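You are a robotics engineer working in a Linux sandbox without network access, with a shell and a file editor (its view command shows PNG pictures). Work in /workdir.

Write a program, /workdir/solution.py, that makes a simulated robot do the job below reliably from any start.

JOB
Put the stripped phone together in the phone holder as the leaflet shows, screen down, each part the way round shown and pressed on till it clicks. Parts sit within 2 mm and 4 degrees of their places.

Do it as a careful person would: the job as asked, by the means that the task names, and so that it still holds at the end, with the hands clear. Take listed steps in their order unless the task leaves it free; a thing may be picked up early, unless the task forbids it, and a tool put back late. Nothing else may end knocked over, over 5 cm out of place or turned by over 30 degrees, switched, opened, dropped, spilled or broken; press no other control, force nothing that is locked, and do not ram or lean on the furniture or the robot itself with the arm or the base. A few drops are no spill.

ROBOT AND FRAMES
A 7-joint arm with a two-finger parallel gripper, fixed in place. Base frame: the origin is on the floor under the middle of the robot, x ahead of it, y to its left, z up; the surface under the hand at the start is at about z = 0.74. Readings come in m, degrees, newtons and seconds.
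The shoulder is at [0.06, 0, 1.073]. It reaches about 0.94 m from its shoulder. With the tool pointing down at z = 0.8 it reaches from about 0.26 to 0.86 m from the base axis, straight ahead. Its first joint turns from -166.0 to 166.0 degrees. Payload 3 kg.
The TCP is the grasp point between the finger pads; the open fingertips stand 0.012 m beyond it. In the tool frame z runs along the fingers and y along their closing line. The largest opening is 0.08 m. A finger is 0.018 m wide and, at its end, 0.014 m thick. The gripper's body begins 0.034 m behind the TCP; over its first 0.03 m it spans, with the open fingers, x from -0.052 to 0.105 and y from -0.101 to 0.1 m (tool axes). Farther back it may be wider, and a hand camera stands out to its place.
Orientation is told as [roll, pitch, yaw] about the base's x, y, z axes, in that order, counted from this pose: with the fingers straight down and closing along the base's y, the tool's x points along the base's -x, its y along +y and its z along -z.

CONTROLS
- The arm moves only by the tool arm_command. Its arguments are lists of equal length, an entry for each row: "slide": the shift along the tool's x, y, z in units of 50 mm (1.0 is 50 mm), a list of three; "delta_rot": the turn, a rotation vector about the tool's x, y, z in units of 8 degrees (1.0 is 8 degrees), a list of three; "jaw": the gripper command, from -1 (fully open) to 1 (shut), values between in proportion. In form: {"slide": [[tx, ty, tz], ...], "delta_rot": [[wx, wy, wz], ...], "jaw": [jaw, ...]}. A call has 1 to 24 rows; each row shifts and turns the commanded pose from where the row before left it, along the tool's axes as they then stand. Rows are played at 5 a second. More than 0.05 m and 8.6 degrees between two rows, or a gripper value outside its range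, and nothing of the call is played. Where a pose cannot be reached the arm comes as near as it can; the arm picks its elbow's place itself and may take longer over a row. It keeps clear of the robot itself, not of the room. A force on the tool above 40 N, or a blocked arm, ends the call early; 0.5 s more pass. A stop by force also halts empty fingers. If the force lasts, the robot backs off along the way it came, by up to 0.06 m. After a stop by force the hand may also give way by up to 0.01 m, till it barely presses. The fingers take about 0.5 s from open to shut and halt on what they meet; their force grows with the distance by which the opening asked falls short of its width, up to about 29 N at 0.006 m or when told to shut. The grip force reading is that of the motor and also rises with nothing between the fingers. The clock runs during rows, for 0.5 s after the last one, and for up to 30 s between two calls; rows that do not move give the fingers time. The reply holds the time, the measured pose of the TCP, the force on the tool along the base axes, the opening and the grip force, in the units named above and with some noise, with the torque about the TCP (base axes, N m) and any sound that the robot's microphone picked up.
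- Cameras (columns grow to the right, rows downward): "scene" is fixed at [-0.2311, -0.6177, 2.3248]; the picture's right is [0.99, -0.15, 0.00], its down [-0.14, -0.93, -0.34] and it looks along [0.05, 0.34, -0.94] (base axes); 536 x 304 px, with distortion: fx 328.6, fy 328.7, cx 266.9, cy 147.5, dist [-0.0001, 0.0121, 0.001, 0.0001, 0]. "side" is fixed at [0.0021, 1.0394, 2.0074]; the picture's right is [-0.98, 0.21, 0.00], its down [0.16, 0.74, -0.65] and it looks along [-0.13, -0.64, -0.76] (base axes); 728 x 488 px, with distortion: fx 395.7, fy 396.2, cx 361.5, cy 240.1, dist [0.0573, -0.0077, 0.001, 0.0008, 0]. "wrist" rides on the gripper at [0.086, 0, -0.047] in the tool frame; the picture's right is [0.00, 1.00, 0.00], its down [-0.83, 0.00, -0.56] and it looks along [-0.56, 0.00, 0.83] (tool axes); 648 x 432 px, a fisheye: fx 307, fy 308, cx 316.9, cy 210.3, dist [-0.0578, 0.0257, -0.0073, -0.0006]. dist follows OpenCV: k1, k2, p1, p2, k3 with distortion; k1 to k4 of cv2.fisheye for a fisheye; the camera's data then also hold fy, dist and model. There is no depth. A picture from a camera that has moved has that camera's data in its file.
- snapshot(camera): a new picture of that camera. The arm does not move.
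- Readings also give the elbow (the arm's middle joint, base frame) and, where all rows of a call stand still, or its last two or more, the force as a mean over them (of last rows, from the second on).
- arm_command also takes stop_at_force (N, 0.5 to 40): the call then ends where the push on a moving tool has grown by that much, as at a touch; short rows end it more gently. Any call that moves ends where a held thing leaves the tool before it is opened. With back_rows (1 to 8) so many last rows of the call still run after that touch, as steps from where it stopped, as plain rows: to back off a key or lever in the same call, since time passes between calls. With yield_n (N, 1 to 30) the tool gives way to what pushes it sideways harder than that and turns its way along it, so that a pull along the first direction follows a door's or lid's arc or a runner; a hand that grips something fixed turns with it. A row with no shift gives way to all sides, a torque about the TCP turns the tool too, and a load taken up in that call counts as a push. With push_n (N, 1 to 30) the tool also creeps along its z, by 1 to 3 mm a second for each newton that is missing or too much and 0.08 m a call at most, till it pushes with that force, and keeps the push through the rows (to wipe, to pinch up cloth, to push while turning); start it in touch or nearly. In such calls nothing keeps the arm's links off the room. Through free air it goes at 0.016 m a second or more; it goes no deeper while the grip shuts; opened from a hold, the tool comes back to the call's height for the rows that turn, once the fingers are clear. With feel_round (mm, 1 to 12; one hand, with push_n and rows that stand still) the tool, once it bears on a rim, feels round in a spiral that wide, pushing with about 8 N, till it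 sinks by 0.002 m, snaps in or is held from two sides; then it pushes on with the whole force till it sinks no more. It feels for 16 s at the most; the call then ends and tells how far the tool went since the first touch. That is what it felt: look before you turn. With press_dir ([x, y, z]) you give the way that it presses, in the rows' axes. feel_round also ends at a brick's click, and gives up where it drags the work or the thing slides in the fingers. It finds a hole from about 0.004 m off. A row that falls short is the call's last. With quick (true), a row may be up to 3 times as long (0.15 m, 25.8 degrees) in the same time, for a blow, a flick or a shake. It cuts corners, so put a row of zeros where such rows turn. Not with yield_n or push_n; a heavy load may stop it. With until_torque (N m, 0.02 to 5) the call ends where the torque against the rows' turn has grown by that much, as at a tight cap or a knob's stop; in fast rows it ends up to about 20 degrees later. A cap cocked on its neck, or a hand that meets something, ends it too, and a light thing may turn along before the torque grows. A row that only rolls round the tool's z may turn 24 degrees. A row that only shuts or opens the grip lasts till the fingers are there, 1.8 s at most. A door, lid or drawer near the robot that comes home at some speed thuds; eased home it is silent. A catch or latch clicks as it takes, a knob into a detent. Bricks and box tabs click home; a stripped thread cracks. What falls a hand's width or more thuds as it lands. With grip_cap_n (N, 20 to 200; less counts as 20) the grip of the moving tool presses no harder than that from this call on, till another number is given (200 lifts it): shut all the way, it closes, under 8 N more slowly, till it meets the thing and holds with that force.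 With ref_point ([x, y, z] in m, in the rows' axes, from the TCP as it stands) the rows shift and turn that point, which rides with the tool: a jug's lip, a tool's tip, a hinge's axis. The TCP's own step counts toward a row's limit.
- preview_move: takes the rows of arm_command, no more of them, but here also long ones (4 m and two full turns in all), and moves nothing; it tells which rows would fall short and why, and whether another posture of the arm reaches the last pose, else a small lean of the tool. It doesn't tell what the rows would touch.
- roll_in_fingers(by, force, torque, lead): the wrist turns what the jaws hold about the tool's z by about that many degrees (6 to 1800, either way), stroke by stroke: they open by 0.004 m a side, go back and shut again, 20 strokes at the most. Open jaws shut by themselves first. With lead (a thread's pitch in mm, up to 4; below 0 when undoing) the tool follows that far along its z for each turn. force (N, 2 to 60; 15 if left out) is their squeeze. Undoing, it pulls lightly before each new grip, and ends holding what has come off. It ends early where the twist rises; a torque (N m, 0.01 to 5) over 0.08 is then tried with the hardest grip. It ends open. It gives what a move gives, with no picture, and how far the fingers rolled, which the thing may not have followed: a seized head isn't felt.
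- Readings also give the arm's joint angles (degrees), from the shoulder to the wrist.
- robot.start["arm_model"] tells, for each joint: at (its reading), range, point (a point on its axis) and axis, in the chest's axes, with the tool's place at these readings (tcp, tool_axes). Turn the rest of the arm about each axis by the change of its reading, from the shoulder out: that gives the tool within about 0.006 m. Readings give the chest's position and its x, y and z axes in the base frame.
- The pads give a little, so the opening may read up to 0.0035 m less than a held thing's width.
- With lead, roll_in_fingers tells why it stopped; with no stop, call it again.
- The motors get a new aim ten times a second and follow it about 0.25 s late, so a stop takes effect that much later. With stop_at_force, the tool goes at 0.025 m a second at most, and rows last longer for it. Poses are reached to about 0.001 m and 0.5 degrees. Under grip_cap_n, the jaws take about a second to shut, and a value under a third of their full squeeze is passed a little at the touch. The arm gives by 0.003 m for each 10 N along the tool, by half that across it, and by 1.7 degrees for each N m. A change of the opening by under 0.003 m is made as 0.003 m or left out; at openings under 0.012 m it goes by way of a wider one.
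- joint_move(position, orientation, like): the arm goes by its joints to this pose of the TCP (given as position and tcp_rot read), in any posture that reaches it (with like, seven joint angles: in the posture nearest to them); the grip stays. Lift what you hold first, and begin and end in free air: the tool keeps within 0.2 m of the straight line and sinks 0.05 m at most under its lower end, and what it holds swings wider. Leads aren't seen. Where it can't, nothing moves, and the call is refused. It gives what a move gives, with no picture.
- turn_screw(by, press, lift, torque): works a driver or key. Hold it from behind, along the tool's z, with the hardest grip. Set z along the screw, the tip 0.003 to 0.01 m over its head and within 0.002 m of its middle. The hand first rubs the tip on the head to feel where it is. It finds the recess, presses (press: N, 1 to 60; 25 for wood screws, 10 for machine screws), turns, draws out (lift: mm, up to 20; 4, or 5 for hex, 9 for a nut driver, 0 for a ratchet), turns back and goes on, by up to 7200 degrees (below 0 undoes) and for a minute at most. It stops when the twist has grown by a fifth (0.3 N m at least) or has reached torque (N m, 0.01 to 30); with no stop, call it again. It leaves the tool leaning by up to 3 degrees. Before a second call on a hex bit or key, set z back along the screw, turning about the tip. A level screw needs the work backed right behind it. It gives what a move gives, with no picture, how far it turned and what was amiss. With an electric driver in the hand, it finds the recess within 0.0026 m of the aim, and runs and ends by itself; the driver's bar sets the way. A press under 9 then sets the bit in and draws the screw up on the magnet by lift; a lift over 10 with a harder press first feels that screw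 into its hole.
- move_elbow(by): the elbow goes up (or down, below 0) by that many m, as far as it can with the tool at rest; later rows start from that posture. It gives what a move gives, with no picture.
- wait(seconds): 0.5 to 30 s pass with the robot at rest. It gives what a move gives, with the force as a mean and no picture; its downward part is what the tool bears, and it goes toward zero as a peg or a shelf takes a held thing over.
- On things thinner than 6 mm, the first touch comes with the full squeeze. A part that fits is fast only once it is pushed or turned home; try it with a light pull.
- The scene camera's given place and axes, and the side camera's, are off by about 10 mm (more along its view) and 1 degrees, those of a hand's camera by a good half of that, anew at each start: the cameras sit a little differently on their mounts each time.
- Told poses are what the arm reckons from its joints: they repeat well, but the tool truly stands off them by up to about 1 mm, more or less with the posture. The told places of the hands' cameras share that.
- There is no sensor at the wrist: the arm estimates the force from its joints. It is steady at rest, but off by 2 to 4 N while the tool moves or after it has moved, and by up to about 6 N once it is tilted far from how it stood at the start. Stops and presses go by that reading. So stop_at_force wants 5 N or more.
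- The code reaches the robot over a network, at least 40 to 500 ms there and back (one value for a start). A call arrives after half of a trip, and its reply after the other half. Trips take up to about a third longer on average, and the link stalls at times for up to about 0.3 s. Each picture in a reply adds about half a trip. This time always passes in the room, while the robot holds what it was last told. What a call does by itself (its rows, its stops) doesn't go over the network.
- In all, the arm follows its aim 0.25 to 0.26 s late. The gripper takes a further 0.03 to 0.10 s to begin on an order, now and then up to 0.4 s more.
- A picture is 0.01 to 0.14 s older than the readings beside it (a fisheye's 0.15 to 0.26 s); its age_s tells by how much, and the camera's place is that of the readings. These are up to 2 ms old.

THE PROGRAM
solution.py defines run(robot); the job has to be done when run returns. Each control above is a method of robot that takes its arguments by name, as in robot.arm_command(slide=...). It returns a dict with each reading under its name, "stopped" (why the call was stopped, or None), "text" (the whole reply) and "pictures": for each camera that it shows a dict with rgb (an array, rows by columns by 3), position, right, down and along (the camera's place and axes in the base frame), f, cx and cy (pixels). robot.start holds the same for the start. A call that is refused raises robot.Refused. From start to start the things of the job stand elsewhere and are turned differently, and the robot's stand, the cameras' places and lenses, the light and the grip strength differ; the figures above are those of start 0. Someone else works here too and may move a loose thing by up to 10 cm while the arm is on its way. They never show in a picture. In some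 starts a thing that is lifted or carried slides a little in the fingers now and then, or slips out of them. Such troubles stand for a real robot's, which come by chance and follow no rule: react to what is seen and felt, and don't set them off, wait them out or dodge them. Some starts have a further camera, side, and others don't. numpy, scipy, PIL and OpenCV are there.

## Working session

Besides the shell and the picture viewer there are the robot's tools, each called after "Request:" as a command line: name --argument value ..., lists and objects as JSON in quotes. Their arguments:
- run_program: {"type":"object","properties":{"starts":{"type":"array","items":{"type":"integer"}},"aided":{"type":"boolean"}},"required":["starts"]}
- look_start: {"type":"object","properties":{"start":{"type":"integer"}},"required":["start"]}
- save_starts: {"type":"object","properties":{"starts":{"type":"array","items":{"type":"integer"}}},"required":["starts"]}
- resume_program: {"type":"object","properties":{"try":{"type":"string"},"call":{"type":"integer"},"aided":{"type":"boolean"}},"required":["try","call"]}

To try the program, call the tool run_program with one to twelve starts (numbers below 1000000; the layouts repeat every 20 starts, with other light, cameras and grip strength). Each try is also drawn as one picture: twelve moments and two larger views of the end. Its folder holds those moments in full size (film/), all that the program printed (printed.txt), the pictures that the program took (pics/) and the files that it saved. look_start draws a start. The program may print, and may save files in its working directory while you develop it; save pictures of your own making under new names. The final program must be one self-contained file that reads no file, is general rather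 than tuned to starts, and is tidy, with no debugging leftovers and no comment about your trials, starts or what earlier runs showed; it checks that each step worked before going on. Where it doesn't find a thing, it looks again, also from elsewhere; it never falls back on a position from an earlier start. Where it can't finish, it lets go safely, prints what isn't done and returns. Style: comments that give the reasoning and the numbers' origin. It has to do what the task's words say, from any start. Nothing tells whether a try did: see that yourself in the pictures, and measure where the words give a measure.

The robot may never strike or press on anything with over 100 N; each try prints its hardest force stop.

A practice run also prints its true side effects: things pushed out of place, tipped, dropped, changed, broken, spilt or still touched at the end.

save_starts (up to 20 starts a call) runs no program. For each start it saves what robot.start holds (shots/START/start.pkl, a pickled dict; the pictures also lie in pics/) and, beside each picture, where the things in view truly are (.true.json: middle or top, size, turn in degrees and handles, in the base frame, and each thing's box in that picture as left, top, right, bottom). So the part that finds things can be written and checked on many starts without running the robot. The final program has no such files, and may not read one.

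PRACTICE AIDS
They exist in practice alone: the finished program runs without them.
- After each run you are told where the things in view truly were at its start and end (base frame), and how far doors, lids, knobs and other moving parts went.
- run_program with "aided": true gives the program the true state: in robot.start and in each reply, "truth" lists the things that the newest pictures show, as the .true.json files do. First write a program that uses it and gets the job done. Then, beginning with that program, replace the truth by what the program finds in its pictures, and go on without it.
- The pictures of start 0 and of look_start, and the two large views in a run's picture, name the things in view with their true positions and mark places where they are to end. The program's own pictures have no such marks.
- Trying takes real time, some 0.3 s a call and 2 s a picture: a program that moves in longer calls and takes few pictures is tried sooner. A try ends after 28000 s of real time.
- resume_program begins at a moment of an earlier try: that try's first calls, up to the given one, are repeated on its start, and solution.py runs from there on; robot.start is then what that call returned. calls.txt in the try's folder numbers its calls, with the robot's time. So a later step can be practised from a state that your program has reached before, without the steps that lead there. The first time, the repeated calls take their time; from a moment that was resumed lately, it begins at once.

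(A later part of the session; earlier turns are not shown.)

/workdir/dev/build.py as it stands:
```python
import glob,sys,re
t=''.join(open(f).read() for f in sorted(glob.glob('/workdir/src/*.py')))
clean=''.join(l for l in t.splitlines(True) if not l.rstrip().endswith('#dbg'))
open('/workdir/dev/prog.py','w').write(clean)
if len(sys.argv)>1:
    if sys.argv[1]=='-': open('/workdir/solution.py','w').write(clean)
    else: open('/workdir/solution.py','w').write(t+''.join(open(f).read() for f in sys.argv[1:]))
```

```bash
cd /workdir && python dev/build.py - && wc solution.py && sed -n 1,420p solution.py
```

```text
 1245  8946 65876 solution.py
"""Puts the stripped phone together in its holder."""
from collections import namedtuple
from contextlib import suppress

import cv2
import numpy as np
from scipy.ndimage import gaussian_filter1d
from scipy.optimize import least_squares
from scipy.spatial.transform import Rotation

# --------------------------------------------------------------------------------------
# Poses: 4 x 4 matrices. Lengths are in mm and angles in degrees throughout.
# --------------------------------------------------------------------------------------

inv = np.linalg.inv
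norm = np.linalg.norm


def pose(x=0.0, y=0.0, z=0.0, yaw=0.0, pitch=0.0, roll=0.0):
    m = np.eye(4)
    m[:3, :3] = Rotation.from_euler('xyz', [roll, pitch, yaw], degrees=True).as_matrix()
    m[:3, 3] = x, y, z
    return m


def nudge(six):
    """The pose of a shift and a rotation vector."""
    m = np.eye(4)
    m[:3, :3] = Rotation.from_rotvec(six[3:], degrees=True).as_matrix()
    m[:3, 3] = six[:3]
    return m


def gap(a, b):
    """The shift and the rotation vector that lead from pose a to pose b, in a's axes."""
    m = inv(a) @ b
    return np.r_[m[:3, 3], Rotation.from_matrix(m[:3, :3]).as_rotvec(degrees=True)]


def apply(m, points):
    return np.asarray(points, float) @ m[:3, :3].T + m[:3, 3]


def unit(vectors):
    return vectors / np.maximum(norm(vectors, axis=-1, keepdims=True), 1e-9)


def wrap(angle, period=360.0):
    return (angle + period / 2) % period - period / 2


def yaw_of(m):
    return np.degrees(np.arctan2(m[1, 0], m[0, 0]))


def tilt_of(m):
    return np.degrees(np.arccos(np.clip(m[2, 2], -1, 1)))


def levelled(m):
    return pose(*m[:3, 3], yaw_of(m))


def raised(m, by, up=(0, 0, 1)):
    return pose(*np.multiply(up, by / up[2])) @ m


# --------------------------------------------------------------------------------------
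# The things. Each is a list of upright prisms and flat marks with rounded corners, measured
# in calibrated close-ups. A thing's origin is the middle of its foot; its x runs from the
# phone's camera end to its bottom end, as the leaflet shows the part lying in the frame.
# Colours only say which way the picture changes across an edge, so they can be rough.
# --------------------------------------------------------------------------------------

Shape = namedtuple('Shape', 'x y w h radii low top colour side wall')

BLACK, DARK, SLATE = (35, 35, 35), (65, 65, 67), (95, 95, 98)
GREY, SILVER, CREAM, WHITE = (150, 150, 148), (185, 182, 178), (220, 214, 198), (238, 232, 230)
GREEN, BLUE, NAVY, MAT = (55, 110, 75), (60, 120, 185), (60, 100, 145), (95, 145, 200)
ORANGE, GOLD = (195, 115, 60), (225, 195, 115)
OPEN = (np.nan,) * 3        # nothing known: a hole, or what lies beyond the models
HAND = (-1, -1, -1)         # the gripper, whose edges are never measured


def solid(x, y, w, h, radius, low, top, colour, side=None, wall=np.inf):
    """radius is that of all corners, or a pair: those at the -x end and at the +x end."""
    return Shape(x, y, w, h, np.broadcast_to(radius, 2), low, top, colour, side or colour, wall)


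def mark(x, y, w, h, radius, z, colour):
    return solid(x, y, w, h, radius, z, z, colour)


def disc(x, y, diameter, z, colour):
    return mark(x, y, diameter, diameter, diameter / 2, z, colour)


SIGNS = (-1, 1)
PAD_X, PAD_TOP = 44.1, 16.8     # the holder's two pads, on which the frame lies
FLOOR, RIM = 3.7, 5.4           # the frame's floor and the top of its rim, above its foot

HOLDER = ([solid(0, 0, 168.5, 94.3, 5, 0, 8.7, SILVER, NAVY)]
          + [solid(PAD_X * s, 0, 18, 40, 2, 8.7, PAD_TOP, BLACK) for s in SIGNS]
          + [solid(66.6 * s, 0, 9, 34, 0, 8.7, 19.5, BLUE) for s in SIGNS]
          + [solid(PAD_X * s, 32.8 * t, 16.1, 8, 0, 8.7, 19.5, BLUE) for s in SIGNS for t in SIGNS])

FRAME = [solid(0, 0, 123.2, 56.8, 8.3, 0, FLOOR, SLATE, DARK), solid(0, 0, 123.2, 56.8, 8.3, FLOOR, RIM, DARK, wall=1),
         mark(15.5, 0, 55, 51.2, 0, FLOOR, (75, 73, 72)),
         mark(16, 0, 28, 24, 0, FLOOR, WHITE), mark(-29.6, 0, 27.8, 49.8, 0, FLOOR, GREEN),
         mark(52.7, 0, 11.7, 42, 0, FLOOR, NAVY), mark(-52.8, 17, 11.8, 7.8, 0, FLOOR, ORANGE),
         disc(-52.7, -17, 10.2, FLOOR, SILVER)]

HEADPHONE = ([solid(0, 0, 12.5, 8.9, 0.5, 0, 4.5, ORANGE), mark(-4.8, 0, 2.4, 6, 0, 4.5, DARK)]
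             + [mark(x, 2.5 * s, 1.7, 2.1, 0, 4.5, GOLD) for x in (-0.85, 1.7, 4.2) for s in SIGNS])

EARPIECE = [solid(0, 0, 8.1, 13.05, 1, 0, 4.2, DARK, BLACK)]

MOTOR = [solid(0, 0, 11, 11, 5.5, 0, 4.4, SILVER), disc(0, 0, 5, 4.4, DARK)]

MAIN_BOARD = ([solid(0, 0, 29.8, 53, 1, 0, 1.25, GREEN), mark(-6.05, 0, 13, 13, 1, 1.25, (45, 70, 55)),
               mark(-6.05, 0, 8.5, 8.5, 0, 1.25, GOLD), solid(-5.8, 16.5, 15.9, 17.2, 0, 1.25, 3.55, CREAM, SLATE),
               solid(8.4, 16.5, 10.3, 17.1, 0, 1.25, 3.55, GREY, SLATE), mark(8.4, 16.5, 6.75, 10.8, 0, 3.55, DARK),
               solid(0, -19, 27.3, 12.2, 0, 1.25, 3.55, CREAM, SLATE)]
              + [mark(13.1, y, 3.3, 1.9, 0, 1.25, GOLD) for y in (-3, 0, 3)])

CAMERA = [solid(0, 0, 11.1, 11.1, 0.5, 0, 4.5, BLACK, GREY), solid(0, 0, 8, 8, 4, 4.5, 6, BLACK),
          disc(0, 0, 4.1, 6, (40, 45, 85))]

CHARGER = ([solid(0, 0, 13, 43.5, 2, 0, 1.2, NAVY), solid(3.35, 0, 6.6, 8.4, 0, 1.2, 4.25, CREAM, GREY),
            solid(-3.3, 13.45, 5.3, 11.6, 0, 1.2, 3.5, CREAM, SLATE), solid(-3.7, -13.6, 5, 10.6, 0, 1.2, 3.2, DARK, BLACK)]
           + [mark(2.9, y, 3.1, 1.6, 0, 1.2, GOLD) for y in (15, 17.4, 19.8)])

COVER = [solid(0, 0, 45.8, 56.2, (7.4, 0), 2.6, 4.1, SLATE), mark(1.7, 0, 12, 12, 1, 4.1, OPEN),
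         mark(-10.8, -19, 13.9, 5.9, 0, 4.1, GOLD), mark(-2, 14.6, 29, 1.1, 0, 4.1, GOLD),
         mark(-6, 22.4, 21, 1.1, 0, 4.1, GOLD), mark(-16.2, 18.5, 1.1, 7.8, 0, 4.1, GOLD)]

SPEAKER = [solid(0, 0, 14.85, 53.5, (0, 6.3), 4.4, 5.9, DARK),
           mark(-0.33, 5.5, 8.8, 17, 1, 5.9, CREAM), mark(-0.33, 5.5, 6.7, 14.8, 0, 5.9, DARK)]

BATTERY = [solid(0, 0, 57, 53.4, 0.5, 0, 5.3, DARK), mark(-25.5, 0, 6, 53.4, 0, 5.3, GOLD),
           mark(18.56, 17.43, 8.8, 8.9, 2, 5.3, WHITE)]

SHELL = ([solid(0, 0, 126.3, 59.9, 9.8, 0, 8.05, WHITE), disc(-36.1, 0, 14.8, 8.05, DARK), disc(-36.1, 0, 10.8, 8.05, OPEN)]
         + [disc(x, 2.2 * k - 1.55, 1.1, 8.05, DARK) for x in (52.1, 54.3, 56.5) for k in range(7)])

TIP = 12.0                  # the fingertips stand this far beyond the TCP
DOWN = np.diag([-1.0, 1.0, -1.0, 1.0])      # the tool's axes at zero roll, pitch and yaw


def hand_shapes(opening):
    """What of the gripper can hide things, in tool axes: fingers, links and body, a little large."""
    half = opening / 2
    return ([solid(0, s * (half + 7.6), 19.5, 15.6, 0, -16, TIP, HAND) for s in SIGNS]
            + [solid(0, s * (half + 24), 30, 44, 0, -36, -10, HAND) for s in SIGNS]
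            + [solid(0, 0, 76, 210, 0, -44, -33, HAND)])


# The two rests, and where on the mat (in the holder's axes) each is looked for first.
Rest = namedtuple('Rest', 'w h side')
SMALL_REST, LARGE_REST = Rest(170, 250, -1), Rest(160, 270, 1)
REST_TOP, PEDESTAL = 3.0, 10.8      # heights above the mat of their plates and of the parts on them

# The parts in the leaflet's order.
#   rest, slot  the rest that offers it, and its place there: only a hint where to look first
#   seat        where its foot belongs: x and y in the frame, and z above the frame's floor
#   turn        the hand's yaw against the part: 180 grips it across the phone, 90 along it,
#               whichever leaves the fingers room beside the parts that are already in
#   tip         the fingertips' height above its foot: low, but clear of the frame's rim if possible
#   period      the turn after which it looks the same again (0: it is round)
#   spread      the opening of the fingers that press it, wide so that a large part goes down level
#   pressed     the height above the floor at which those fingers rest on it once it is home
Part = namedtuple('Part', 'name shapes rest slot seat turn tip period spread pressed')
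PARTS = [Part('frame', FRAME, LARGE_REST, (0, -92), (0, 0, -FLOOR), 180, -2.0, 360, 0, 0.0),
         Part('headphone module', HEADPHONE, SMALL_REST, (21, -92), (-53.5, 17, 0), 90, -0.2, 360, 0, 4.5),
         Part('earpiece', EARPIECE, SMALL_REST, (-21, -92), (-53, 0, 0), 90, -0.2, 180, 0, 4.2),
         Part('coin motor', MOTOR, SMALL_REST, (-63, -92), (-53, -17, 0), 90, -0.2, 0, 0, 4.4),
         Part('main board', MAIN_BOARD, SMALL_REST, (-44, -10), (-30, 0, 0), 180, -1.0, 360, 24, 3.5),
         Part('camera', CAMERA, SMALL_REST, (63, -92), (-36, 0, 1.2), 180, 0.3, 90, 0, 6.7),
         Part('charging board', CHARGER, SMALL_REST, (40, -10), (53, 0, 0), 180, -1.0, 360, 0, 4.2),
         Part('inner cover', COVER, SMALL_REST, (-40, 82), (-37.7, 0, 1.7), 180, 0.3, 360, 24, 5.8),
         Part('loudspeaker', SPEAKER, SMALL_REST, (40, 82), (53.3, 0, 0), 180, 1.5, 360, 0, 5.9),
         Part('battery', BATTERY, LARGE_REST, (0, 0), (16, 0, 0), 180, 1.0, 360, 0, 5.3),
         Part('back shell', SHELL, LARGE_REST, (0, 92), (0, 0, -1), 180, 1.0, 360, 24, 7.1)]


def top_of(part):
    return max(s.top for s in part.shapes)


def length_of(part):
    return max(part.shapes[0].w, part.shapes[0].h)


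def is_small(part):
    """Small enough to vanish between the 18 mm wide fingers."""
    return length_of(part) < 18

# --------------------------------------------------------------------------------------
# Seeing: a template search in a plan view gives rough poses; fitting the model's edges to
# those of the picture makes them exact and tells how well the model explains the picture.
# --------------------------------------------------------------------------------------

def covers(shape, x, y, shrink):
    radius = np.where(x < shape.x, *shape.radii)
    a, b = np.abs(x - shape.x) - shape.w / 2 + radius, np.abs(y - shape.y) - shape.h / 2 + radius
    depth = radius - np.hypot(np.maximum(a, 0), np.maximum(b, 0)) - np.minimum(np.maximum(a, b), 0)
    return (depth > shrink) & (depth < shape.wall)


def cast(things, origin, rays, shrink=0.0, pitch=0.4):
    """How far each ray goes till it meets one of the (shapes, pose) things, and the colour there."""
    depth, colour = np.full(len(rays), np.inf), np.full((len(rays), 3), np.nan)
    for shapes, where in things:
        o, d = apply(inv(where), origin), rays @ where[:3, :3]
        for s in shapes:
            slices = np.linspace(s.top, s.low, min(int(np.ceil((s.top - s.low) / pitch)), 20) + 1)
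            t = (slices[:, None] - o[..., 2]) / np.where(np.abs(d[:, 2]) < 1e-9, 1e-9, d[:, 2])
            t[(t < 0) | ~covers(s, o[..., 0] + t * d[:, 0], o[..., 1] + t * d[:, 1], shrink)] = np.inf
            first = t.min(0)
            nearer = np.isfinite(first) & (first <= depth + 1e-6)       # a later mark paints over
            depth[nearer] = first[nearer]
            colour[nearer] = np.where(t.argmin(0)[nearer, None] == 0, s.colour, s.side)
    return depth, colour


def sunk(points, things):
    """How deep each point lies under the tops of the things; below 0 if it is above them."""
    return 100 - cast(things, points + (0, 0, 100), np.tile([0.0, 0.0, -1.0], (len(points), 1)), -0.7, np.inf)[0]


def outline(shape, step):
    """Points round a shape, about a step apart, and their outward normals."""
    points, normals = [], []
    for sx in SIGNS:
        radius = shape.radii[int(sx > 0)]
        keep_off = max(radius, min(0.7, shape.w / 2, shape.h / 2))      # sharp corners blur
        for sy in SIGNS:
            corner = np.array([shape.w / 2, shape.h / 2])
            for axis in (0, 1):
                length = corner[axis] - keep_off
                count = int(np.ceil(length / step - 0.2))
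                for k in range(count):
                    p, n = corner.copy(), np.zeros(2)
                    p[axis], n[1 - axis] = (k + 0.5) / count * length, 1
                    points.append(p * (sx, sy))
                    normals.append(n * (sx, sy))
            count = int(np.ceil(radius * np.pi / 2 / step)) if radius > 1.5 or radius == shape.w / 2 else 0
            for k in range(count):
                angle = (k + 0.5) / count * np.pi / 2
                n = np.array([np.cos(angle), np.sin(angle)])
                points.append((corner - radius + radius * n) * (sx, sy))
                normals.append(n * (sx, sy))
    return np.reshape(points, (-1, 2)) + (shape.x, shape.y), np.reshape(normals, (-1, 2))


def rims(shapes, pixel):
    """Points on the upper and lower rims of all shapes that pixels of this size resolve, their
    normals, and for each the number of the first shape of its kind."""
    points, normals, kinds = [], [], []
    sizes = [(s.w, s.h) for s in shapes]
    for s in shapes:
        if min(s.w, s.h) < 2 * pixel:
            continue
        p, n = outline(s, min(2.5 * pixel * max(1.0, (s.w + s.h) / 40) ** 0.5, max(1.0, (s.w + s.h) / 8)))
        for z in {s.top, s.low}:
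            points.append(np.c_[p, np.full(len(p), z)])
            normals.append(np.c_[n, np.zeros(len(p))])
            kinds.append(np.full(len(p), sizes.index((s.w, s.h))))
    return np.vstack(points), np.vstack(normals), np.concatenate(kinds)


# Edges of a model as a view should show them: points in the thing's axes, their pixels, the way
# across the edge, how the colour changes that way (zero if unknown), and each point's share.
Edges = namedtuple('Edges', 'points pixels across change share')


def contrast(slope, change):
    """How steeply the colour changes the expected way, or any way where none is expected."""
    return np.where(change.any(-1), np.sum(slope * change, -1), norm(slope, axis=-1))


class View:
    """A picture of the wrist camera, with the camera's pose and the hand as it stood."""

    def __init__(self, picture, tool, opening, mount):
        self.rgb = picture['rgb'].astype(np.float32)
        self.focus = np.array([picture['f'], picture['fy']])
        self.middle = np.array([picture['cx'], picture['cy']])
        self.dist = picture['dist']
        self.tool, self.camera = tool, tool @ mount
        self.hand = hand_shapes(opening), tool

    def project(self, points, camera=None):
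        p = apply(inv(self.camera if camera is None else camera), points)
        off_axis = np.maximum(np.hypot(p[..., 0], p[..., 1]), 1e-9)
        angle = np.arctan2(off_axis, p[..., 2])
        bent = angle * np.polyval([*self.dist[3::-1], 1.0], np.minimum(angle, 1.4) ** 2)
        return p[..., :2] * (bent / off_axis)[..., None] * self.focus + self.middle

    def within(self, pixels):
        """Inside the picture and the fisheye's circle, which closes in one focal length out."""
        size = np.array(self.rgb.shape[1::-1])
        return np.all((pixels > 4) & (pixels < size - 5), -1) & (norm(pixels - self.middle, axis=-1) < self.focus[0])

    def shows(self, points):
        eye = self.camera[:3, 3]
        hidden = cast([self.hand], eye, unit(points - eye))[0] < norm(points - eye, axis=1)
        return self.within(self.project(points)) & ~hidden

    def pixel_size(self, point):
        return norm(point - self.camera[:3, 3]) / self.focus[0]

    def sample(self, pixels, image=None):
        pixels = pixels.astype(np.float32)
        return cv2.remap(self.rgb if image is None else image, pixels[..., 0], pixels[..., 1],
                         cv2.INTER_CUBIC, borderMode=cv2.BORDER_REPLICATE)

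    def plan(self, plane, half, step):
        """The square of a plane within half of its origin, as seen from straight above."""
        ticks = np.arange(-half, half + 1) * step
        x, y = np.meshgrid(ticks, ticks)
        blur = max(0.3, 0.4 * step / self.pixel_size(plane[:3, 3]))     # against aliasing
        pixels = self.project(apply(plane, np.dstack([x, y, 0 * x])))
        return self.sample(pixels, cv2.GaussianBlur(self.rgb, (0, 0), blur))

    def expect(self, shapes, where, others=()):
        """The edges that a thing at that pose would show, among other things and the hand."""
        eye, size = self.camera[:3, 3], self.pixel_size(where[:3, 3])
        local, normals, kinds = rims(shapes, size)
        points, normals = apply(where, local), normals @ where[:3, :3].T
        rays, tangents = unit(points - eye), np.cross(where[:3, 2], normals)
        sideways = unit(np.cross(tangents, rays))
        sideways *= np.sign(np.sum(sideways * normals, 1))[:, None]
        things = [*others, (shapes, where), self.hand]

        def beside(pixels, things):
            return cast(things, eye, unit(points + pixels * size * sideways - eye))[1]

        inner, outer = beside(-0.8, things), beside(0.8, things)
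        change, pixels = np.nan_to_num(outer - inner), self.project(points)
        keep = (self.within(pixels) & (cast(things, eye, rays, 0.1)[0] > norm(points - eye, axis=1) - 0.3)
                & np.isnan(beside(-3, [self.hand])[:, 0]) & np.isnan(beside(3, [self.hand])[:, 0])
                & ((np.isnan(inner[:, 0]) != np.isnan(outer[:, 0])) | (norm(change, axis=1) > 40)))
        across = unit(self.project(points + 0.1 * tangents) - pixels)[:, ::-1] * (-1, 1)
        across *= np.sign(np.sum(across * (self.project(points + 0.1 * sideways) - pixels), 1))[:, None]
        share = np.bincount(kinds[keep])[kinds[keep]] ** -0.5           # so that marks count beside a long outline
        return Edges(local[keep], pixels[keep], across[keep], unit(change[keep]), share)

    def measure(self, edges, reach):
        """Finds the edges in the picture, up to reach pixels off: where, how surely, and the bright side."""
        # Colour profiles across the edge, in quarter pixels, averaged over three along it.
        offsets = np.arange(-reach - 2, reach + 2.01, 0.25)
        line = edges.pixels[:, None] + offsets[:, None] * edges.across[:, None]
        profile = sum(self.sample(line + k * edges.across[:, None, ::-1] * (-1, 1)) for k in (-1, 0, 1)) / 3
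        slope = 4 * gaussian_filter1d(profile, 2.8, axis=1, order=1, mode='nearest')
        strength = contrast(slope, edges.change[:, None])

        # Of the peaks the strongest wins, a near one before a far one.
        before, here, after = strength[:, 7:-9], strength[:, 8:-8], strength[:, 9:-7]
        merit = np.where((here >= before) & (here > after), here, 0) / (1 + (offsets[8:-8] / reach) ** 2)
        pick = np.arange(len(merit)), merit.argmax(1)
        a, b, c, seen = before[pick], here[pick], after[pick], slope[:, 8:-8][pick]
        found = offsets[8:-8][pick[1]] + 0.125 * np.clip((a - c) / np.minimum(a - 2 * b + c, -1e-6), -1, 1)
        agreement = np.clip((b / np.maximum(norm(seen, axis=1), 1e-6) - 0.4) / 0.3, 0, 1)
        weight = np.clip((b - 3) / 7, 0, 1) * agreement * (merit[pick] > 0)     # grain alone gives about 3
        return edges.pixels + found[:, None] * edges.across, weight, np.sign(seen.sum(1))


def sweep(views, shapes, where, moves, others=()):
    """Returns the pose near where whose edges the views show best.

    moves are the farthest shifts and turns to try, a row of six each. Blends of them are drawn at
    random; then, round by round, the best twentieth is kept and new ones are strewn closer to it.
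    """
    moves = np.array([m for m in moves if np.any(m)], float)
    seen = []
    for view in views:
        edges = view.expect(shapes, where, others)
        edges = Edges(*(column[::len(column) // 100 + 1] for column in edges))     # a hundred points will do
        if len(edges.points):
            seen.append((view, edges, np.gradient(cv2.GaussianBlur(view.rgb, (0, 0), 0.8), axis=(0, 1))))
    if not seen:
        return where

    def merit(blends):
        six = blends @ moves
        turns, total = Rotation.from_rotvec(six[:, 3:], degrees=True).as_matrix(), -0.01 * norm(blends, axis=1)
        for view, edges, (down, right) in seen:
            pixels = view.project(edges.points @ turns.transpose(0, 2, 1) + six[:, None, :3], inv(where) @ view.camera)
            slope = view.sample(pixels, right) * edges.across[:, :1] + view.sample(pixels, down) * edges.across[:, 1:]
            strength = contrast(slope, edges.change)
            total += strength / (np.abs(strength) + 12) @ edges.share / edges.share.sum()
        return total

    rng = np.random.default_rng(0)
    blends = rng.uniform(-1, 1, (200 * max(1, len(moves) - 2) ** 2, len(moves)))
    for spread in (0.25, 0.18, 0.12, 0.08, 0.05, 0.03):
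        best = blends[np.argsort(-merit(blends))[:len(blends) // 20]]
        blends = np.repeat(best, 19, 0)
        blends = np.vstack([best, np.clip(blends + rng.normal(0, spread, blends.shape), -1, 1)])
    return where @ nudge(blends[0] @ moves)


Fit = namedtuple('Fit', 'pose support')


def fit(shapes, where, views, slack, others=(), prior=None, reach=2.5):
    """Fits a thing's pose to the edges in the views, starting at where.

    slack says how far (x, y, z, then the turns about them) it may be from the prior pose. A seventh
    unknown is how far bright areas bleed into dark ones. support is the share of edges found.
    """
    prior = where if prior is None else prior
    spread = np.r_[slack, 0.3]
    free = np.flatnonzero(spread)
    x = np.r_[gap(prior, where) * (spread[:6] > 0), 0.0]

    def misses(x):
        place = prior @ nudge(x[:6])
        return np.concatenate([np.sum((v.project(apply(place, e.points)) - found) * e.across, 1) - x[6] * bright
```

```bash
cd /workdir && sed -n 420,830p solution.py
```

```text
        return np.concatenate([np.sum((v.project(apply(place, e.points)) - found) * e.across, 1) - x[6] * bright
                               for v, e, found, _, bright in seen])

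    for reach in np.geomspace(reach, 1.5, 2 + int(np.log(reach / 1.5) / 0.6)):
        expected = [v.expect(shapes, prior @ nudge(x[:6]), others) for v in views]
        seen = [(v, e, *v.measure(e, reach)) for v, e in zip(views, expected) if len(e.points)]
        if not seen:
            return Fit(where, 0.0)
        weight, miss = np.concatenate([entry[3] for entry in seen]), misses(x)
        rates = np.column_stack([(misses(x + 1e-3 * np.eye(7)[k]) - miss) / 1e-3 for k in free])
        step = np.zeros(len(free))
        for k in range(10):                 # outliers count less and less; a point is good to 0.5 px
            trust = weight / (1 + ((miss + rates @ step) / max(0.35, 0.6 * reach * 0.7 ** k)) ** 2) / 0.5 ** 2
            normal = rates.T @ (rates * trust[:, None]) + np.diag(spread[free] ** -2.0)
            step = -np.linalg.solve(normal, rates.T @ (trust * miss) + x[free] / spread[free] ** 2)
        x[free] += step
    good = weight * np.clip(2 - np.abs(misses(x)) / 0.5, 0, 1)
    return Fit(prior @ nudge(x[:6]), np.average(good, weights=np.concatenate([e.share for e in expected])))


def search(view, shapes, ground, about, radius, swing=180.0, keep=3):
    """The likeliest poses of a thing on a ground of that colour, as (likeness, pose), best first.

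    It is sought in the plane of the pose about, within radius of it and turned by up to swing.
    On a mixed ground, given as None, only the pattern of its top counts.
    """
    body = shapes[0]
    size, top = max(body.w, body.h), np.median([s.top for s in shapes])
    pixel = view.pixel_size(about[:3, 3])
    step = max(0.7 * pixel, size / 60)
    margin, ground = (-1.5 * step, body.colour) if ground is None else (2 + size / 25, ground)
    nx, ny = (int((side / 2 + margin) / step + 0.5) for side in (body.w, body.h))
    x, y = np.meshgrid(*((np.arange(2 * (2 * n + 1)) - 2 * n - 0.5) * step / 2 for n in (nx, ny)))
    grid, window = np.c_[x.ravel(), y.ravel(), np.full(x.size, top)], (2 * nx + 1, 2 * ny + 1)

    def template(where):
        """The thing as the camera would see it there, brought into the plane of its top."""
        eye = apply(inv(where), view.camera[:3, 3])
        colours = cast([(shapes, np.eye(4))], eye, unit(grid - eye), pitch=step)[1]
        image = np.where(np.isnan(colours), ground, colours).reshape(*x.shape, 3).astype(np.float32)
        image = cv2.resize(cv2.GaussianBlur(image, (0, 0), max(1.0, 1.7 * pixel / step)), window, interpolation=cv2.INTER_AREA)
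        image -= image.mean((0, 1))
        return image / norm(image)

    span = int(radius / step)
    half = span + int(np.hypot(nx, ny)) + 2
    plan = view.plan(about @ pose(z=top), half, step)
    count = int(np.ceil(swing / np.degrees(3 * step / size)))           # the ends move by 1.5 steps
    off = np.hypot(*np.meshgrid(*[np.arange(-span, span + 1)] * 2)) > span + 0.5
    hits = []
    for yaw in np.linspace(-swing, swing, 2 * count + 1)[int(swing == 180):]:
        turned, turn = about @ pose(yaw=yaw), pose(yaw=yaw)[:2, :2]
        image = cv2.warpAffine(plan, np.c_[turn, half - turn @ (span + nx, span + ny)],
                               (2 * (span + nx) + 1, 2 * (span + ny) + 1), flags=cv2.WARP_INVERSE_MAP | cv2.INTER_LINEAR)
        variance = (cv2.blur(image * image, window) - cv2.blur(image, window) ** 2).sum(2)[ny:-ny, nx:-nx]
        # Normalised correlation, with a floor under the variance so that plain ground scores low.
        likeness = cv2.matchTemplate(image, template(turned), cv2.TM_CCORR) / np.sqrt(np.prod(window) * (variance + 300))
        likeness[off] = -1
        for _ in range(keep + 2):
            _, best, _, at = cv2.minMaxLoc(likeness)
            hits.append((best, turned @ pose(*(np.array(at) - span) * step)))
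            cv2.circle(likeness, at, min(nx, ny), -1, -1)
    chosen = []
    for best, where in sorted(hits, key=lambda hit: -hit[0]):
        if best < 0.2 or len(chosen) == keep:
            break
        if not any(norm(gap(other, where)[:2]) < min(body.w, body.h) / 2 and abs(gap(other, where)[5]) < 45
                   for _, other in chosen) and view.shows(apply(where, [[0, 0, top]]))[0]:
            chosen.append((best, where))
    return chosen


def locate_holder(view, about, radius, swing, slack):
    """The best fit of the holder near a pose, or None if the view doesn't show it."""
    moves = np.diag((5, 5, 0, 0, 0, 6))                                 # how rough the search leaves it
    fits = [fit(HOLDER, sweep([view], HOLDER, where, moves), [view], slack, reach=7.5)
            for _, where in search(view, HOLDER, MAT, about, radius, swing)]
    return max((f for f in fits if f.support > 0.65), key=lambda f: f.support, default=None)


def sightings(view, part, hint):
    """The likeliest poses of a part near a hint, on whatever ground is round it."""
    plan = view.plan(hint, 20, (length_of(part) + 20) / 40)
    ground = np.median(np.vstack([plan[0], plan[-1], plan[:, 0], plan[:, -1]]), axis=0)
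    if is_small(part):                      # 16 mm keeps off its like, which lies 42 mm away on the rest
        return search(view, part.shapes, ground, hint, 16, part.period / 2, keep=2)
    return [hit for colour in (ground, None) for hit in search(view, part.shapes, colour, hint, 35, keep=2)]


def recognise(views, part, hint, others):
    """Fits a part near a level hint to a steep view and any further ones. Returns the best fit,
    and a merit by which it can be compared with other parts in the same place."""
    body, hits = part.shapes[0], sightings(views[0], part, hint)
    loose, turn = 1.5 + length_of(part) / 40, 6 if part.period else 0

    def best(rise, give):
        fits = [Fit(hint, 0.0)]
        for _, where in hits:
            # One view leaves the distance open, so the part may lie anywhere along its line of sight.
            sight = unit(apply(inv(where), views[0].camera[:3, 3]))
            pitch, roll = np.minimum(35, np.degrees(rise / np.array([body.w, body.h])))
            where = sweep(views, part.shapes, where, [*np.diag((loose, loose, 0, roll, pitch, turn)), (*14 * sight, 0, 0, 0)], others)
            found = fit(part.shapes, where, views, (3, 3, 3, give, give, turn), others, reach=3)
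            # Sunk into other things it would have hardly any edges left to miss.
            if np.median(sunk(apply(found.pose, rims([body._replace(low=0)], 1)[0]), others)) < 1.2:
                # The arm's errors shift each view by up to 1 mm, so each judges the fit by itself.
                supports = [fit(part.shapes, found.pose, [view], (0.5, 0.5, 0, 0, 0, 0), others).support for view in views]
                fits.append(Fit(found.pose, np.mean(supports)))
        return max(fits, key=lambda f: f.support)

    found = best(0, 0.3)
    # A part that has fallen may lean on something, one end up to 26 mm above the other. The tilt
    # of a small one hardly shows, so there it is only believed if a level fit fails.
    if found.support < (0.55 if is_small(part) else 0.85 if len(views) > 1 else 0.65):
        leaning = best(26, 4)
        if leaning.support > found.support + 0.05:
            found = leaning
    return found, found.support + max((likeness for likeness, _ in hits), default=0)


def track(view, part, held, carried):
    """Fits the part between the fingers; the fit's pose is in tool axes.

    Closing pads let it ride up by 2 mm and roll by 8 degrees, but don't shift it along the tool's x.
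    Once carried it may also have sunk, or slid along the pads; of a small one the camera can't tell
    the two apart. Such a slide is only believed if it explains the picture clearly better.
    """
    expected = view.tool @ held
    axes = np.kron(np.eye(2), held[:3, :3])             # turns moves in tool axes into the part's
    slack = np.abs(np.array([0.3, 1, 2, 4, 2, 0.5]) @ axes)

    def within(moves, prior=None):
        return fit(part.shapes, sweep([view], part.shapes, expected, np.diag(moves) @ axes), [view], slack, prior=prior)

    found = within((0, 1, 2.5, 8, 0, 0), expected)
    if carried:
        for moves in [(0, 1, 5, 8, 0, 0), (8, 1, 4, 5, 8, 0)][:1 if is_small(part) else 2]:
            slid = within(moves)
            if slid.support > found.support + 0.1:
                found = slid
    return found._replace(pose=inv(view.tool) @ found.pose)

# --------------------------------------------------------------------------------------
# The arm
# --------------------------------------------------------------------------------------

class Trouble(Exception):
    """A step didn't work out; whoever catches this looks again and tries anew."""


def stance(point, yaw, pitch=0.0, roll=0.0):
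    """A pose of the tool. At yaw 0 the camera is on the -x side; pitch swings the wrist to +x."""
    return pose(*point, yaw, pitch, roll) @ DOWN


def angles_of(tool):
    """Yaw, pitch and roll of a pose of the tool."""
    return Rotation.from_matrix((tool @ DOWN)[:3, :3]).as_euler('xyz', degrees=True)[::-1]


class Arm:
    def __init__(self, robot):
        self.robot, self.reply = robot, robot.start
        self.aim = self.here                # the commanded pose, from which the next row counts
        self.jaw = 1 - np.clip(self.opening, 0, 80) / 40
        self.clicks = 0

        # The wrist camera's pose in tool axes: as told for now, and exact after Job.calibrate.
        picture, camera = robot.start['pictures']['wrist'], np.eye(4)
        camera[:3, :3] = Rotation.from_matrix(np.column_stack([picture[k] for k in ('right', 'down', 'along')])).as_matrix()
        camera[:3, 3] = 1000 * np.asarray(picture['position'])
        self.mount = inv(self.here) @ camera

        model = robot.start['arm_model']
        points, along = 1000 * np.array(model['point']), np.array(model['tool_axes'])[:, 2]
        hand = 1000 * np.array(model['tcp']) - points[5]
        self.shoulder = 1000 * np.array(robot.start['chest position']) + points[1]
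        self.stretch = norm(points[3] - points[1]) + norm(points[5] - points[3])
        self.hand_length, self.hand_offset = hand @ along, norm(np.cross(hand, along))
        self.roll_range = model['range'][6]

    @property
    def here(self):
        return stance(1000 * np.array(self.reply['position']), *self.reply['tcp_rot'][::-1])

    @property
    def opening(self):
        return 1000 * self.reply['grip_width']

    @property
    def load(self):
        return self.reply['force'][2]

    @property
    def grips(self):
        return self.reply['grip_force'] > 8     # a part gives 16 N or more, empty jaws about none

    @property
    def clicked(self):
        return self.clicks > 0

    def bearing(self, tool):
        return np.degrees(np.arctan2(*(tool[:2, 3] - self.shoulder[:2])[::-1]))

    def last_joint(self, tool):
        """With the tool pointing down, the last joint stands near the arm's bearing less the yaw."""
        middle = np.mean(self.roll_range)
        return middle + wrap(self.bearing(tool) - angles_of(tool)[0] - middle)

    def spare_reach(self, tool):
        """By how much the arm could stretch further at this pose."""
        flange = tool[:3, 3] - self.hand_length * tool[:3, 2] - self.shoulder
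        along = flange @ tool[:3, 2]
        return self.stretch - np.hypot(along, norm(flange - along * tool[:3, 2]) - self.hand_offset)

    def turns_to(self, tool):
        low, high = self.roll_range
        return low + 12 < self.last_joint(tool) < high - 12     # the margin is for last_joint's roughness

    def reaches(self, tool):
        return self.spare_reach(tool) > 8 and self.turns_to(tool)       # keeps off the stretched elbow

    def listen(self, reply):
        """Counts the clips that are heard to snap home, less those that pop out again."""
        heard = ' '.join(line for line in reply['text'].splitlines() if line.startswith('heard'))
        self.clicks += heard.count('snap') - heard.count('pop')
        return reply

    def play(self, poses, **options):
        """Sends the tool through the poses, a row each. A stop raises Trouble."""
        for first in range(0, len(poses), 24):
            rows = []
            for target in poses[first:first + 24]:
                rows.append(gap(self.aim, target))
                self.aim = target
            rows = np.array(rows)
            self.reply = self.listen(self.robot.arm_command(slide=(rows[:, :3] / 50).tolist(), jaw=[self.jaw] * len(rows),
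                                                            delta_rot=(rows[:, 3:] / 8).tolist(), **options))
            if self.reply['stopped']:
                self.aim = self.here
                raise Trouble('the arm stopped: %s' % self.reply['stopped'])

    def go(self, target, step=None, still=2):
        """Goes straight to a pose in free air, turning the way that the last joint allows.

        step is the length of a row. A part is carried slowly, so that it isn't flung if it slips.
        """
        step = step or (12 if self.grips else 35)
        start, end = angles_of(self.aim), angles_of(target)
        start[0] += 360 * np.round((self.bearing(self.aim) - self.reply['joint angles'][6] - start[0]) / 360)
        end[0] = self.bearing(target) - self.last_joint(target)
        origin, way = self.aim[:3, 3], target[:3, 3] - self.aim[:3, 3]
        count = int(max(norm(way) / step, norm(end - start) / 7.5)) + 1
        self.play([stance(origin + k * way, *(start + k * (end - start))) for k in np.arange(1, count + 1) / count]
                  + [target] * still)
        if still:
            self.retally(0.7)

    def retally(self, share):
        """Rows count from the commanded pose, which no reply tells, so self.aim drifts on long ways.
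        At rest in free air the reading shows it again, but for a scatter of 0.3 mm."""
        self.aim = self.aim @ nudge(share * gap(self.aim, self.here))

    def travel(self, target, height):
        """Goes to a pose by way of at least that height, and 1 mm more for each degree that the
        hand leans, by which its low side dips."""
        height = max(height + max(tilt_of(self.aim @ DOWN), tilt_of(target @ DOWN)), target[2, 3])
        if self.aim[2, 3] < height - 1:
            self.go(raised(self.aim, height - self.aim[2, 3]), still=0)
        if height > target[2, 3] + 1:
            self.go(raised(target, height - target[2, 3]), still=0)
        self.go(target)

    def settle(self, target, within=0.3):
        """Goes to a pose, and comes anew from above while the scatter leaves the tool beside it."""
        self.go(target)
        for k in range(8):
            if norm(self.here[:2, 3] - target[:2, 3]) < within:
                break
            self.play([raised(target, 3)] * 2 + [target] * 2)
            self.retally(0.4)

    def descend(self, height, step, until, up=(0, 0, 1)):
        """Goes down along up to that height, or till until(the load gained) holds; returns that gain.

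        The force reading is only good at rest, hence the steps. Rows of 0.5 mm are slow enough
        to meet something rigid, and the arm's give then adds no more than 3 N for each mm.
        """
        idle, gain = self.load, 0.0
        while not until(gain) and self.aim[2, 3] > height + 0.01:
            by = min(step, self.aim[2, 3] - height)
            rows = int(np.ceil(by / 0.5))
            self.play([raised(self.aim, -by * min(k / rows, 1), up) for k in range(1, rows + 3)])
            gain = self.load - idle
        return gain

    def set_jaws(self, opening, rows=4, **options):
        self.jaw = 1 - np.clip(opening, 0, 80) / 40
        self.play([self.aim] * rows, **options)

    def view_of(self, reply):
        return View(reply['pictures']['wrist'], self.here, self.opening, self.mount)

    def look(self):
        return self.view_of(self.listen(self.robot.snapshot(camera='wrist')))


def viewpoint(point, distance, angle, yaw, pitch=0.0, roll=0.0):
    """The pose of the tool from which the camera sees a point at that distance, and at that angle
    to the fingers' direction. The picture spans -5 to 73 degrees; the fingers stand at 55."""
    tool = stance((0, 0, 0), yaw, pitch, roll)
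    lens = np.array([86.0, 0.0, -47.0])     # in tool axes, as the task tells
    sight = lens + distance * np.array([-np.sin(np.radians(angle)), 0, np.cos(np.radians(angle))])
    return pose(*(point - apply(tool, sight))) @ tool



# --------------------------------------------------------------------------------------
# Choosing a grip
# --------------------------------------------------------------------------------------

# tool: where the fingers close; held: the part in tool axes; turn: the hand's yaw against the part;
# width: the part's between the pads; opening: theirs on the way in; plain: it can go in like this.
Grip = namedtuple('Grip', 'tool held turn width opening plain')


def ways_to_grip(part):
    """All ways as (cost, turn, pitch, roll, shift, slide, room), the plainest first.

    A cost of 1 or more means that the part has to be set down and taken anew. A pitch leans the
    wrist toward the robot, for reach; for a wide part a little roll and shift do that, too. A slide
    along the part, or less room beside it, gets the fingers past what lies next to a fallen one.
    """
    leans = [(pitch and 1 + pitch / 50, pitch, 0, 0) for pitch in range(0, 31, 5)]
    if not is_small(part):
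        leans += [(0.1 + (roll + shift) / 20, 0, s * roll, -s * shift)
                  for roll, shift in ((1.5, 0), (3, 0), (4, 0), (4, 3), (4, 6), (18, 0)) for s in SIGNS]
    ways = []
    for off in range(0, 360, 90 if part.period else 45):
        turn_cost = off / 1e4 if off % (part.period or 45) == 0 else 0.1 if off == 180 else 1
        for lean_cost, *lean in leans:
            ways += [(turn_cost + lean_cost + 2 * abs(slide) + (8 - room) / 15, part.turn + off, *lean, slide, room)
                     for slide in (0, -0.5, 0.5, -1, 1) for room in (8, 3.5)]
    return sorted(ways)


def underside(width, opening):
    """Points under the hand, in tool axes: the fingertips on their way from an opening to a width,
    and the corners of the gripper's body and of the camera."""
    ys = np.linspace(width / 2 + 1.5, opening / 2 + 14, 12)     # close enough not to miss the frame's thin rim
    tips = [(x, s * y, TIP) for x in np.linspace(-9, 9, 9) for y in ys for s in SIGNS]
    return np.array(tips + [(x, s * y, -34) for x, y in ((-52, 0), (-52, 100), (40, 100), (105, 0), (105, 40)) for s in SIGNS])


# --------------------------------------------------------------------------------------
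# The job
# --------------------------------------------------------------------------------------

TABLE = 740.0                                           # roughly, as the task tells
MOUNT_DOUBT = np.array([6, 6, 10, 0.7, 0.7, 0.7])       # how far off its told place the camera may sit
VIEW_DOUBT = np.array([0.25, 0.25, 0.25, 0.2, 0.2, 0.1])        # what the arm's own errors do to one view
ATTEMPTS = 15                                           # for each part; laying it aside counts as one

# Views of the holder: the point looked at, the hand's turn, the distance, the angle and the pitch.
CALIBRATION = [(0, 0, 90, 190, 25, 0), (0, 0, 45, 150, 28, 0), (0, 0, 90, 130, 30, 25), (-85, 0, 90, 160, 30, 0),
               (85, 0, 90, 160, 30, 0), (0, 0, 135, 160, 22, -20), (-40, 0, 180, 170, 35, 25), (0, 30, 180, 150, 30, 0),
               (0, -90, 180, 150, 30, 0), (0, 0, 240, 150, 28, 0), (0, 0, 240, 130, 28, 25)]


class GiveUp(Exception):
    """There is no way to go on."""


def touched(gain):
    return gain > 4         # N; at rest the force reading wanders by about 2


class Job:
    def __init__(self, robot):
        self.arm = Arm(robot)
        self.holder = self.floor = None     # its pose, and the height of the frame's floor as felt
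        self.frame_in_holder = pose(z=PAD_TOP)
        self.rests, self.done = {}, []
        # About the part in hand: where it was last, its pose in tool axes while it is held, the
        # grips that have failed on it, and how often it has slid.
        self.last_seen, self.held, self.failed, self.slides, self.pushed = None, None, [], 0, False

    # ---- the scene ----

    @property
    def clear(self):
        """The height of the TCP at which the fingers pass 10 mm over the finished phone."""
        return self.holder[2, 3] + 39 + TIP

    def seat(self, part):
        return self.holder @ self.frame_in_holder @ pose(*part.seat) @ pose(z=FLOOR)

    def slot(self, part):
        return self.rests[part.rest] @ pose(*part.slot, PEDESTAL)

    def in_slot(self, part, where):
        return part.rest in self.rests and norm(self.slot(part)[:3, 3] - where[:3, 3]) < 7

    def over_seat(self, part, where):
        off = gap(self.seat(part), where)
        return norm(off[:2]) < 2 and norm(off[3:5]) < 8 and (not part.period or abs(wrap(off[5], part.period)) < 5)

    def scenery(self):
        return [(HOLDER, self.holder)] + [(p.shapes, self.seat(p)) for p in self.done]

    def obstacles(self, part, where):
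```

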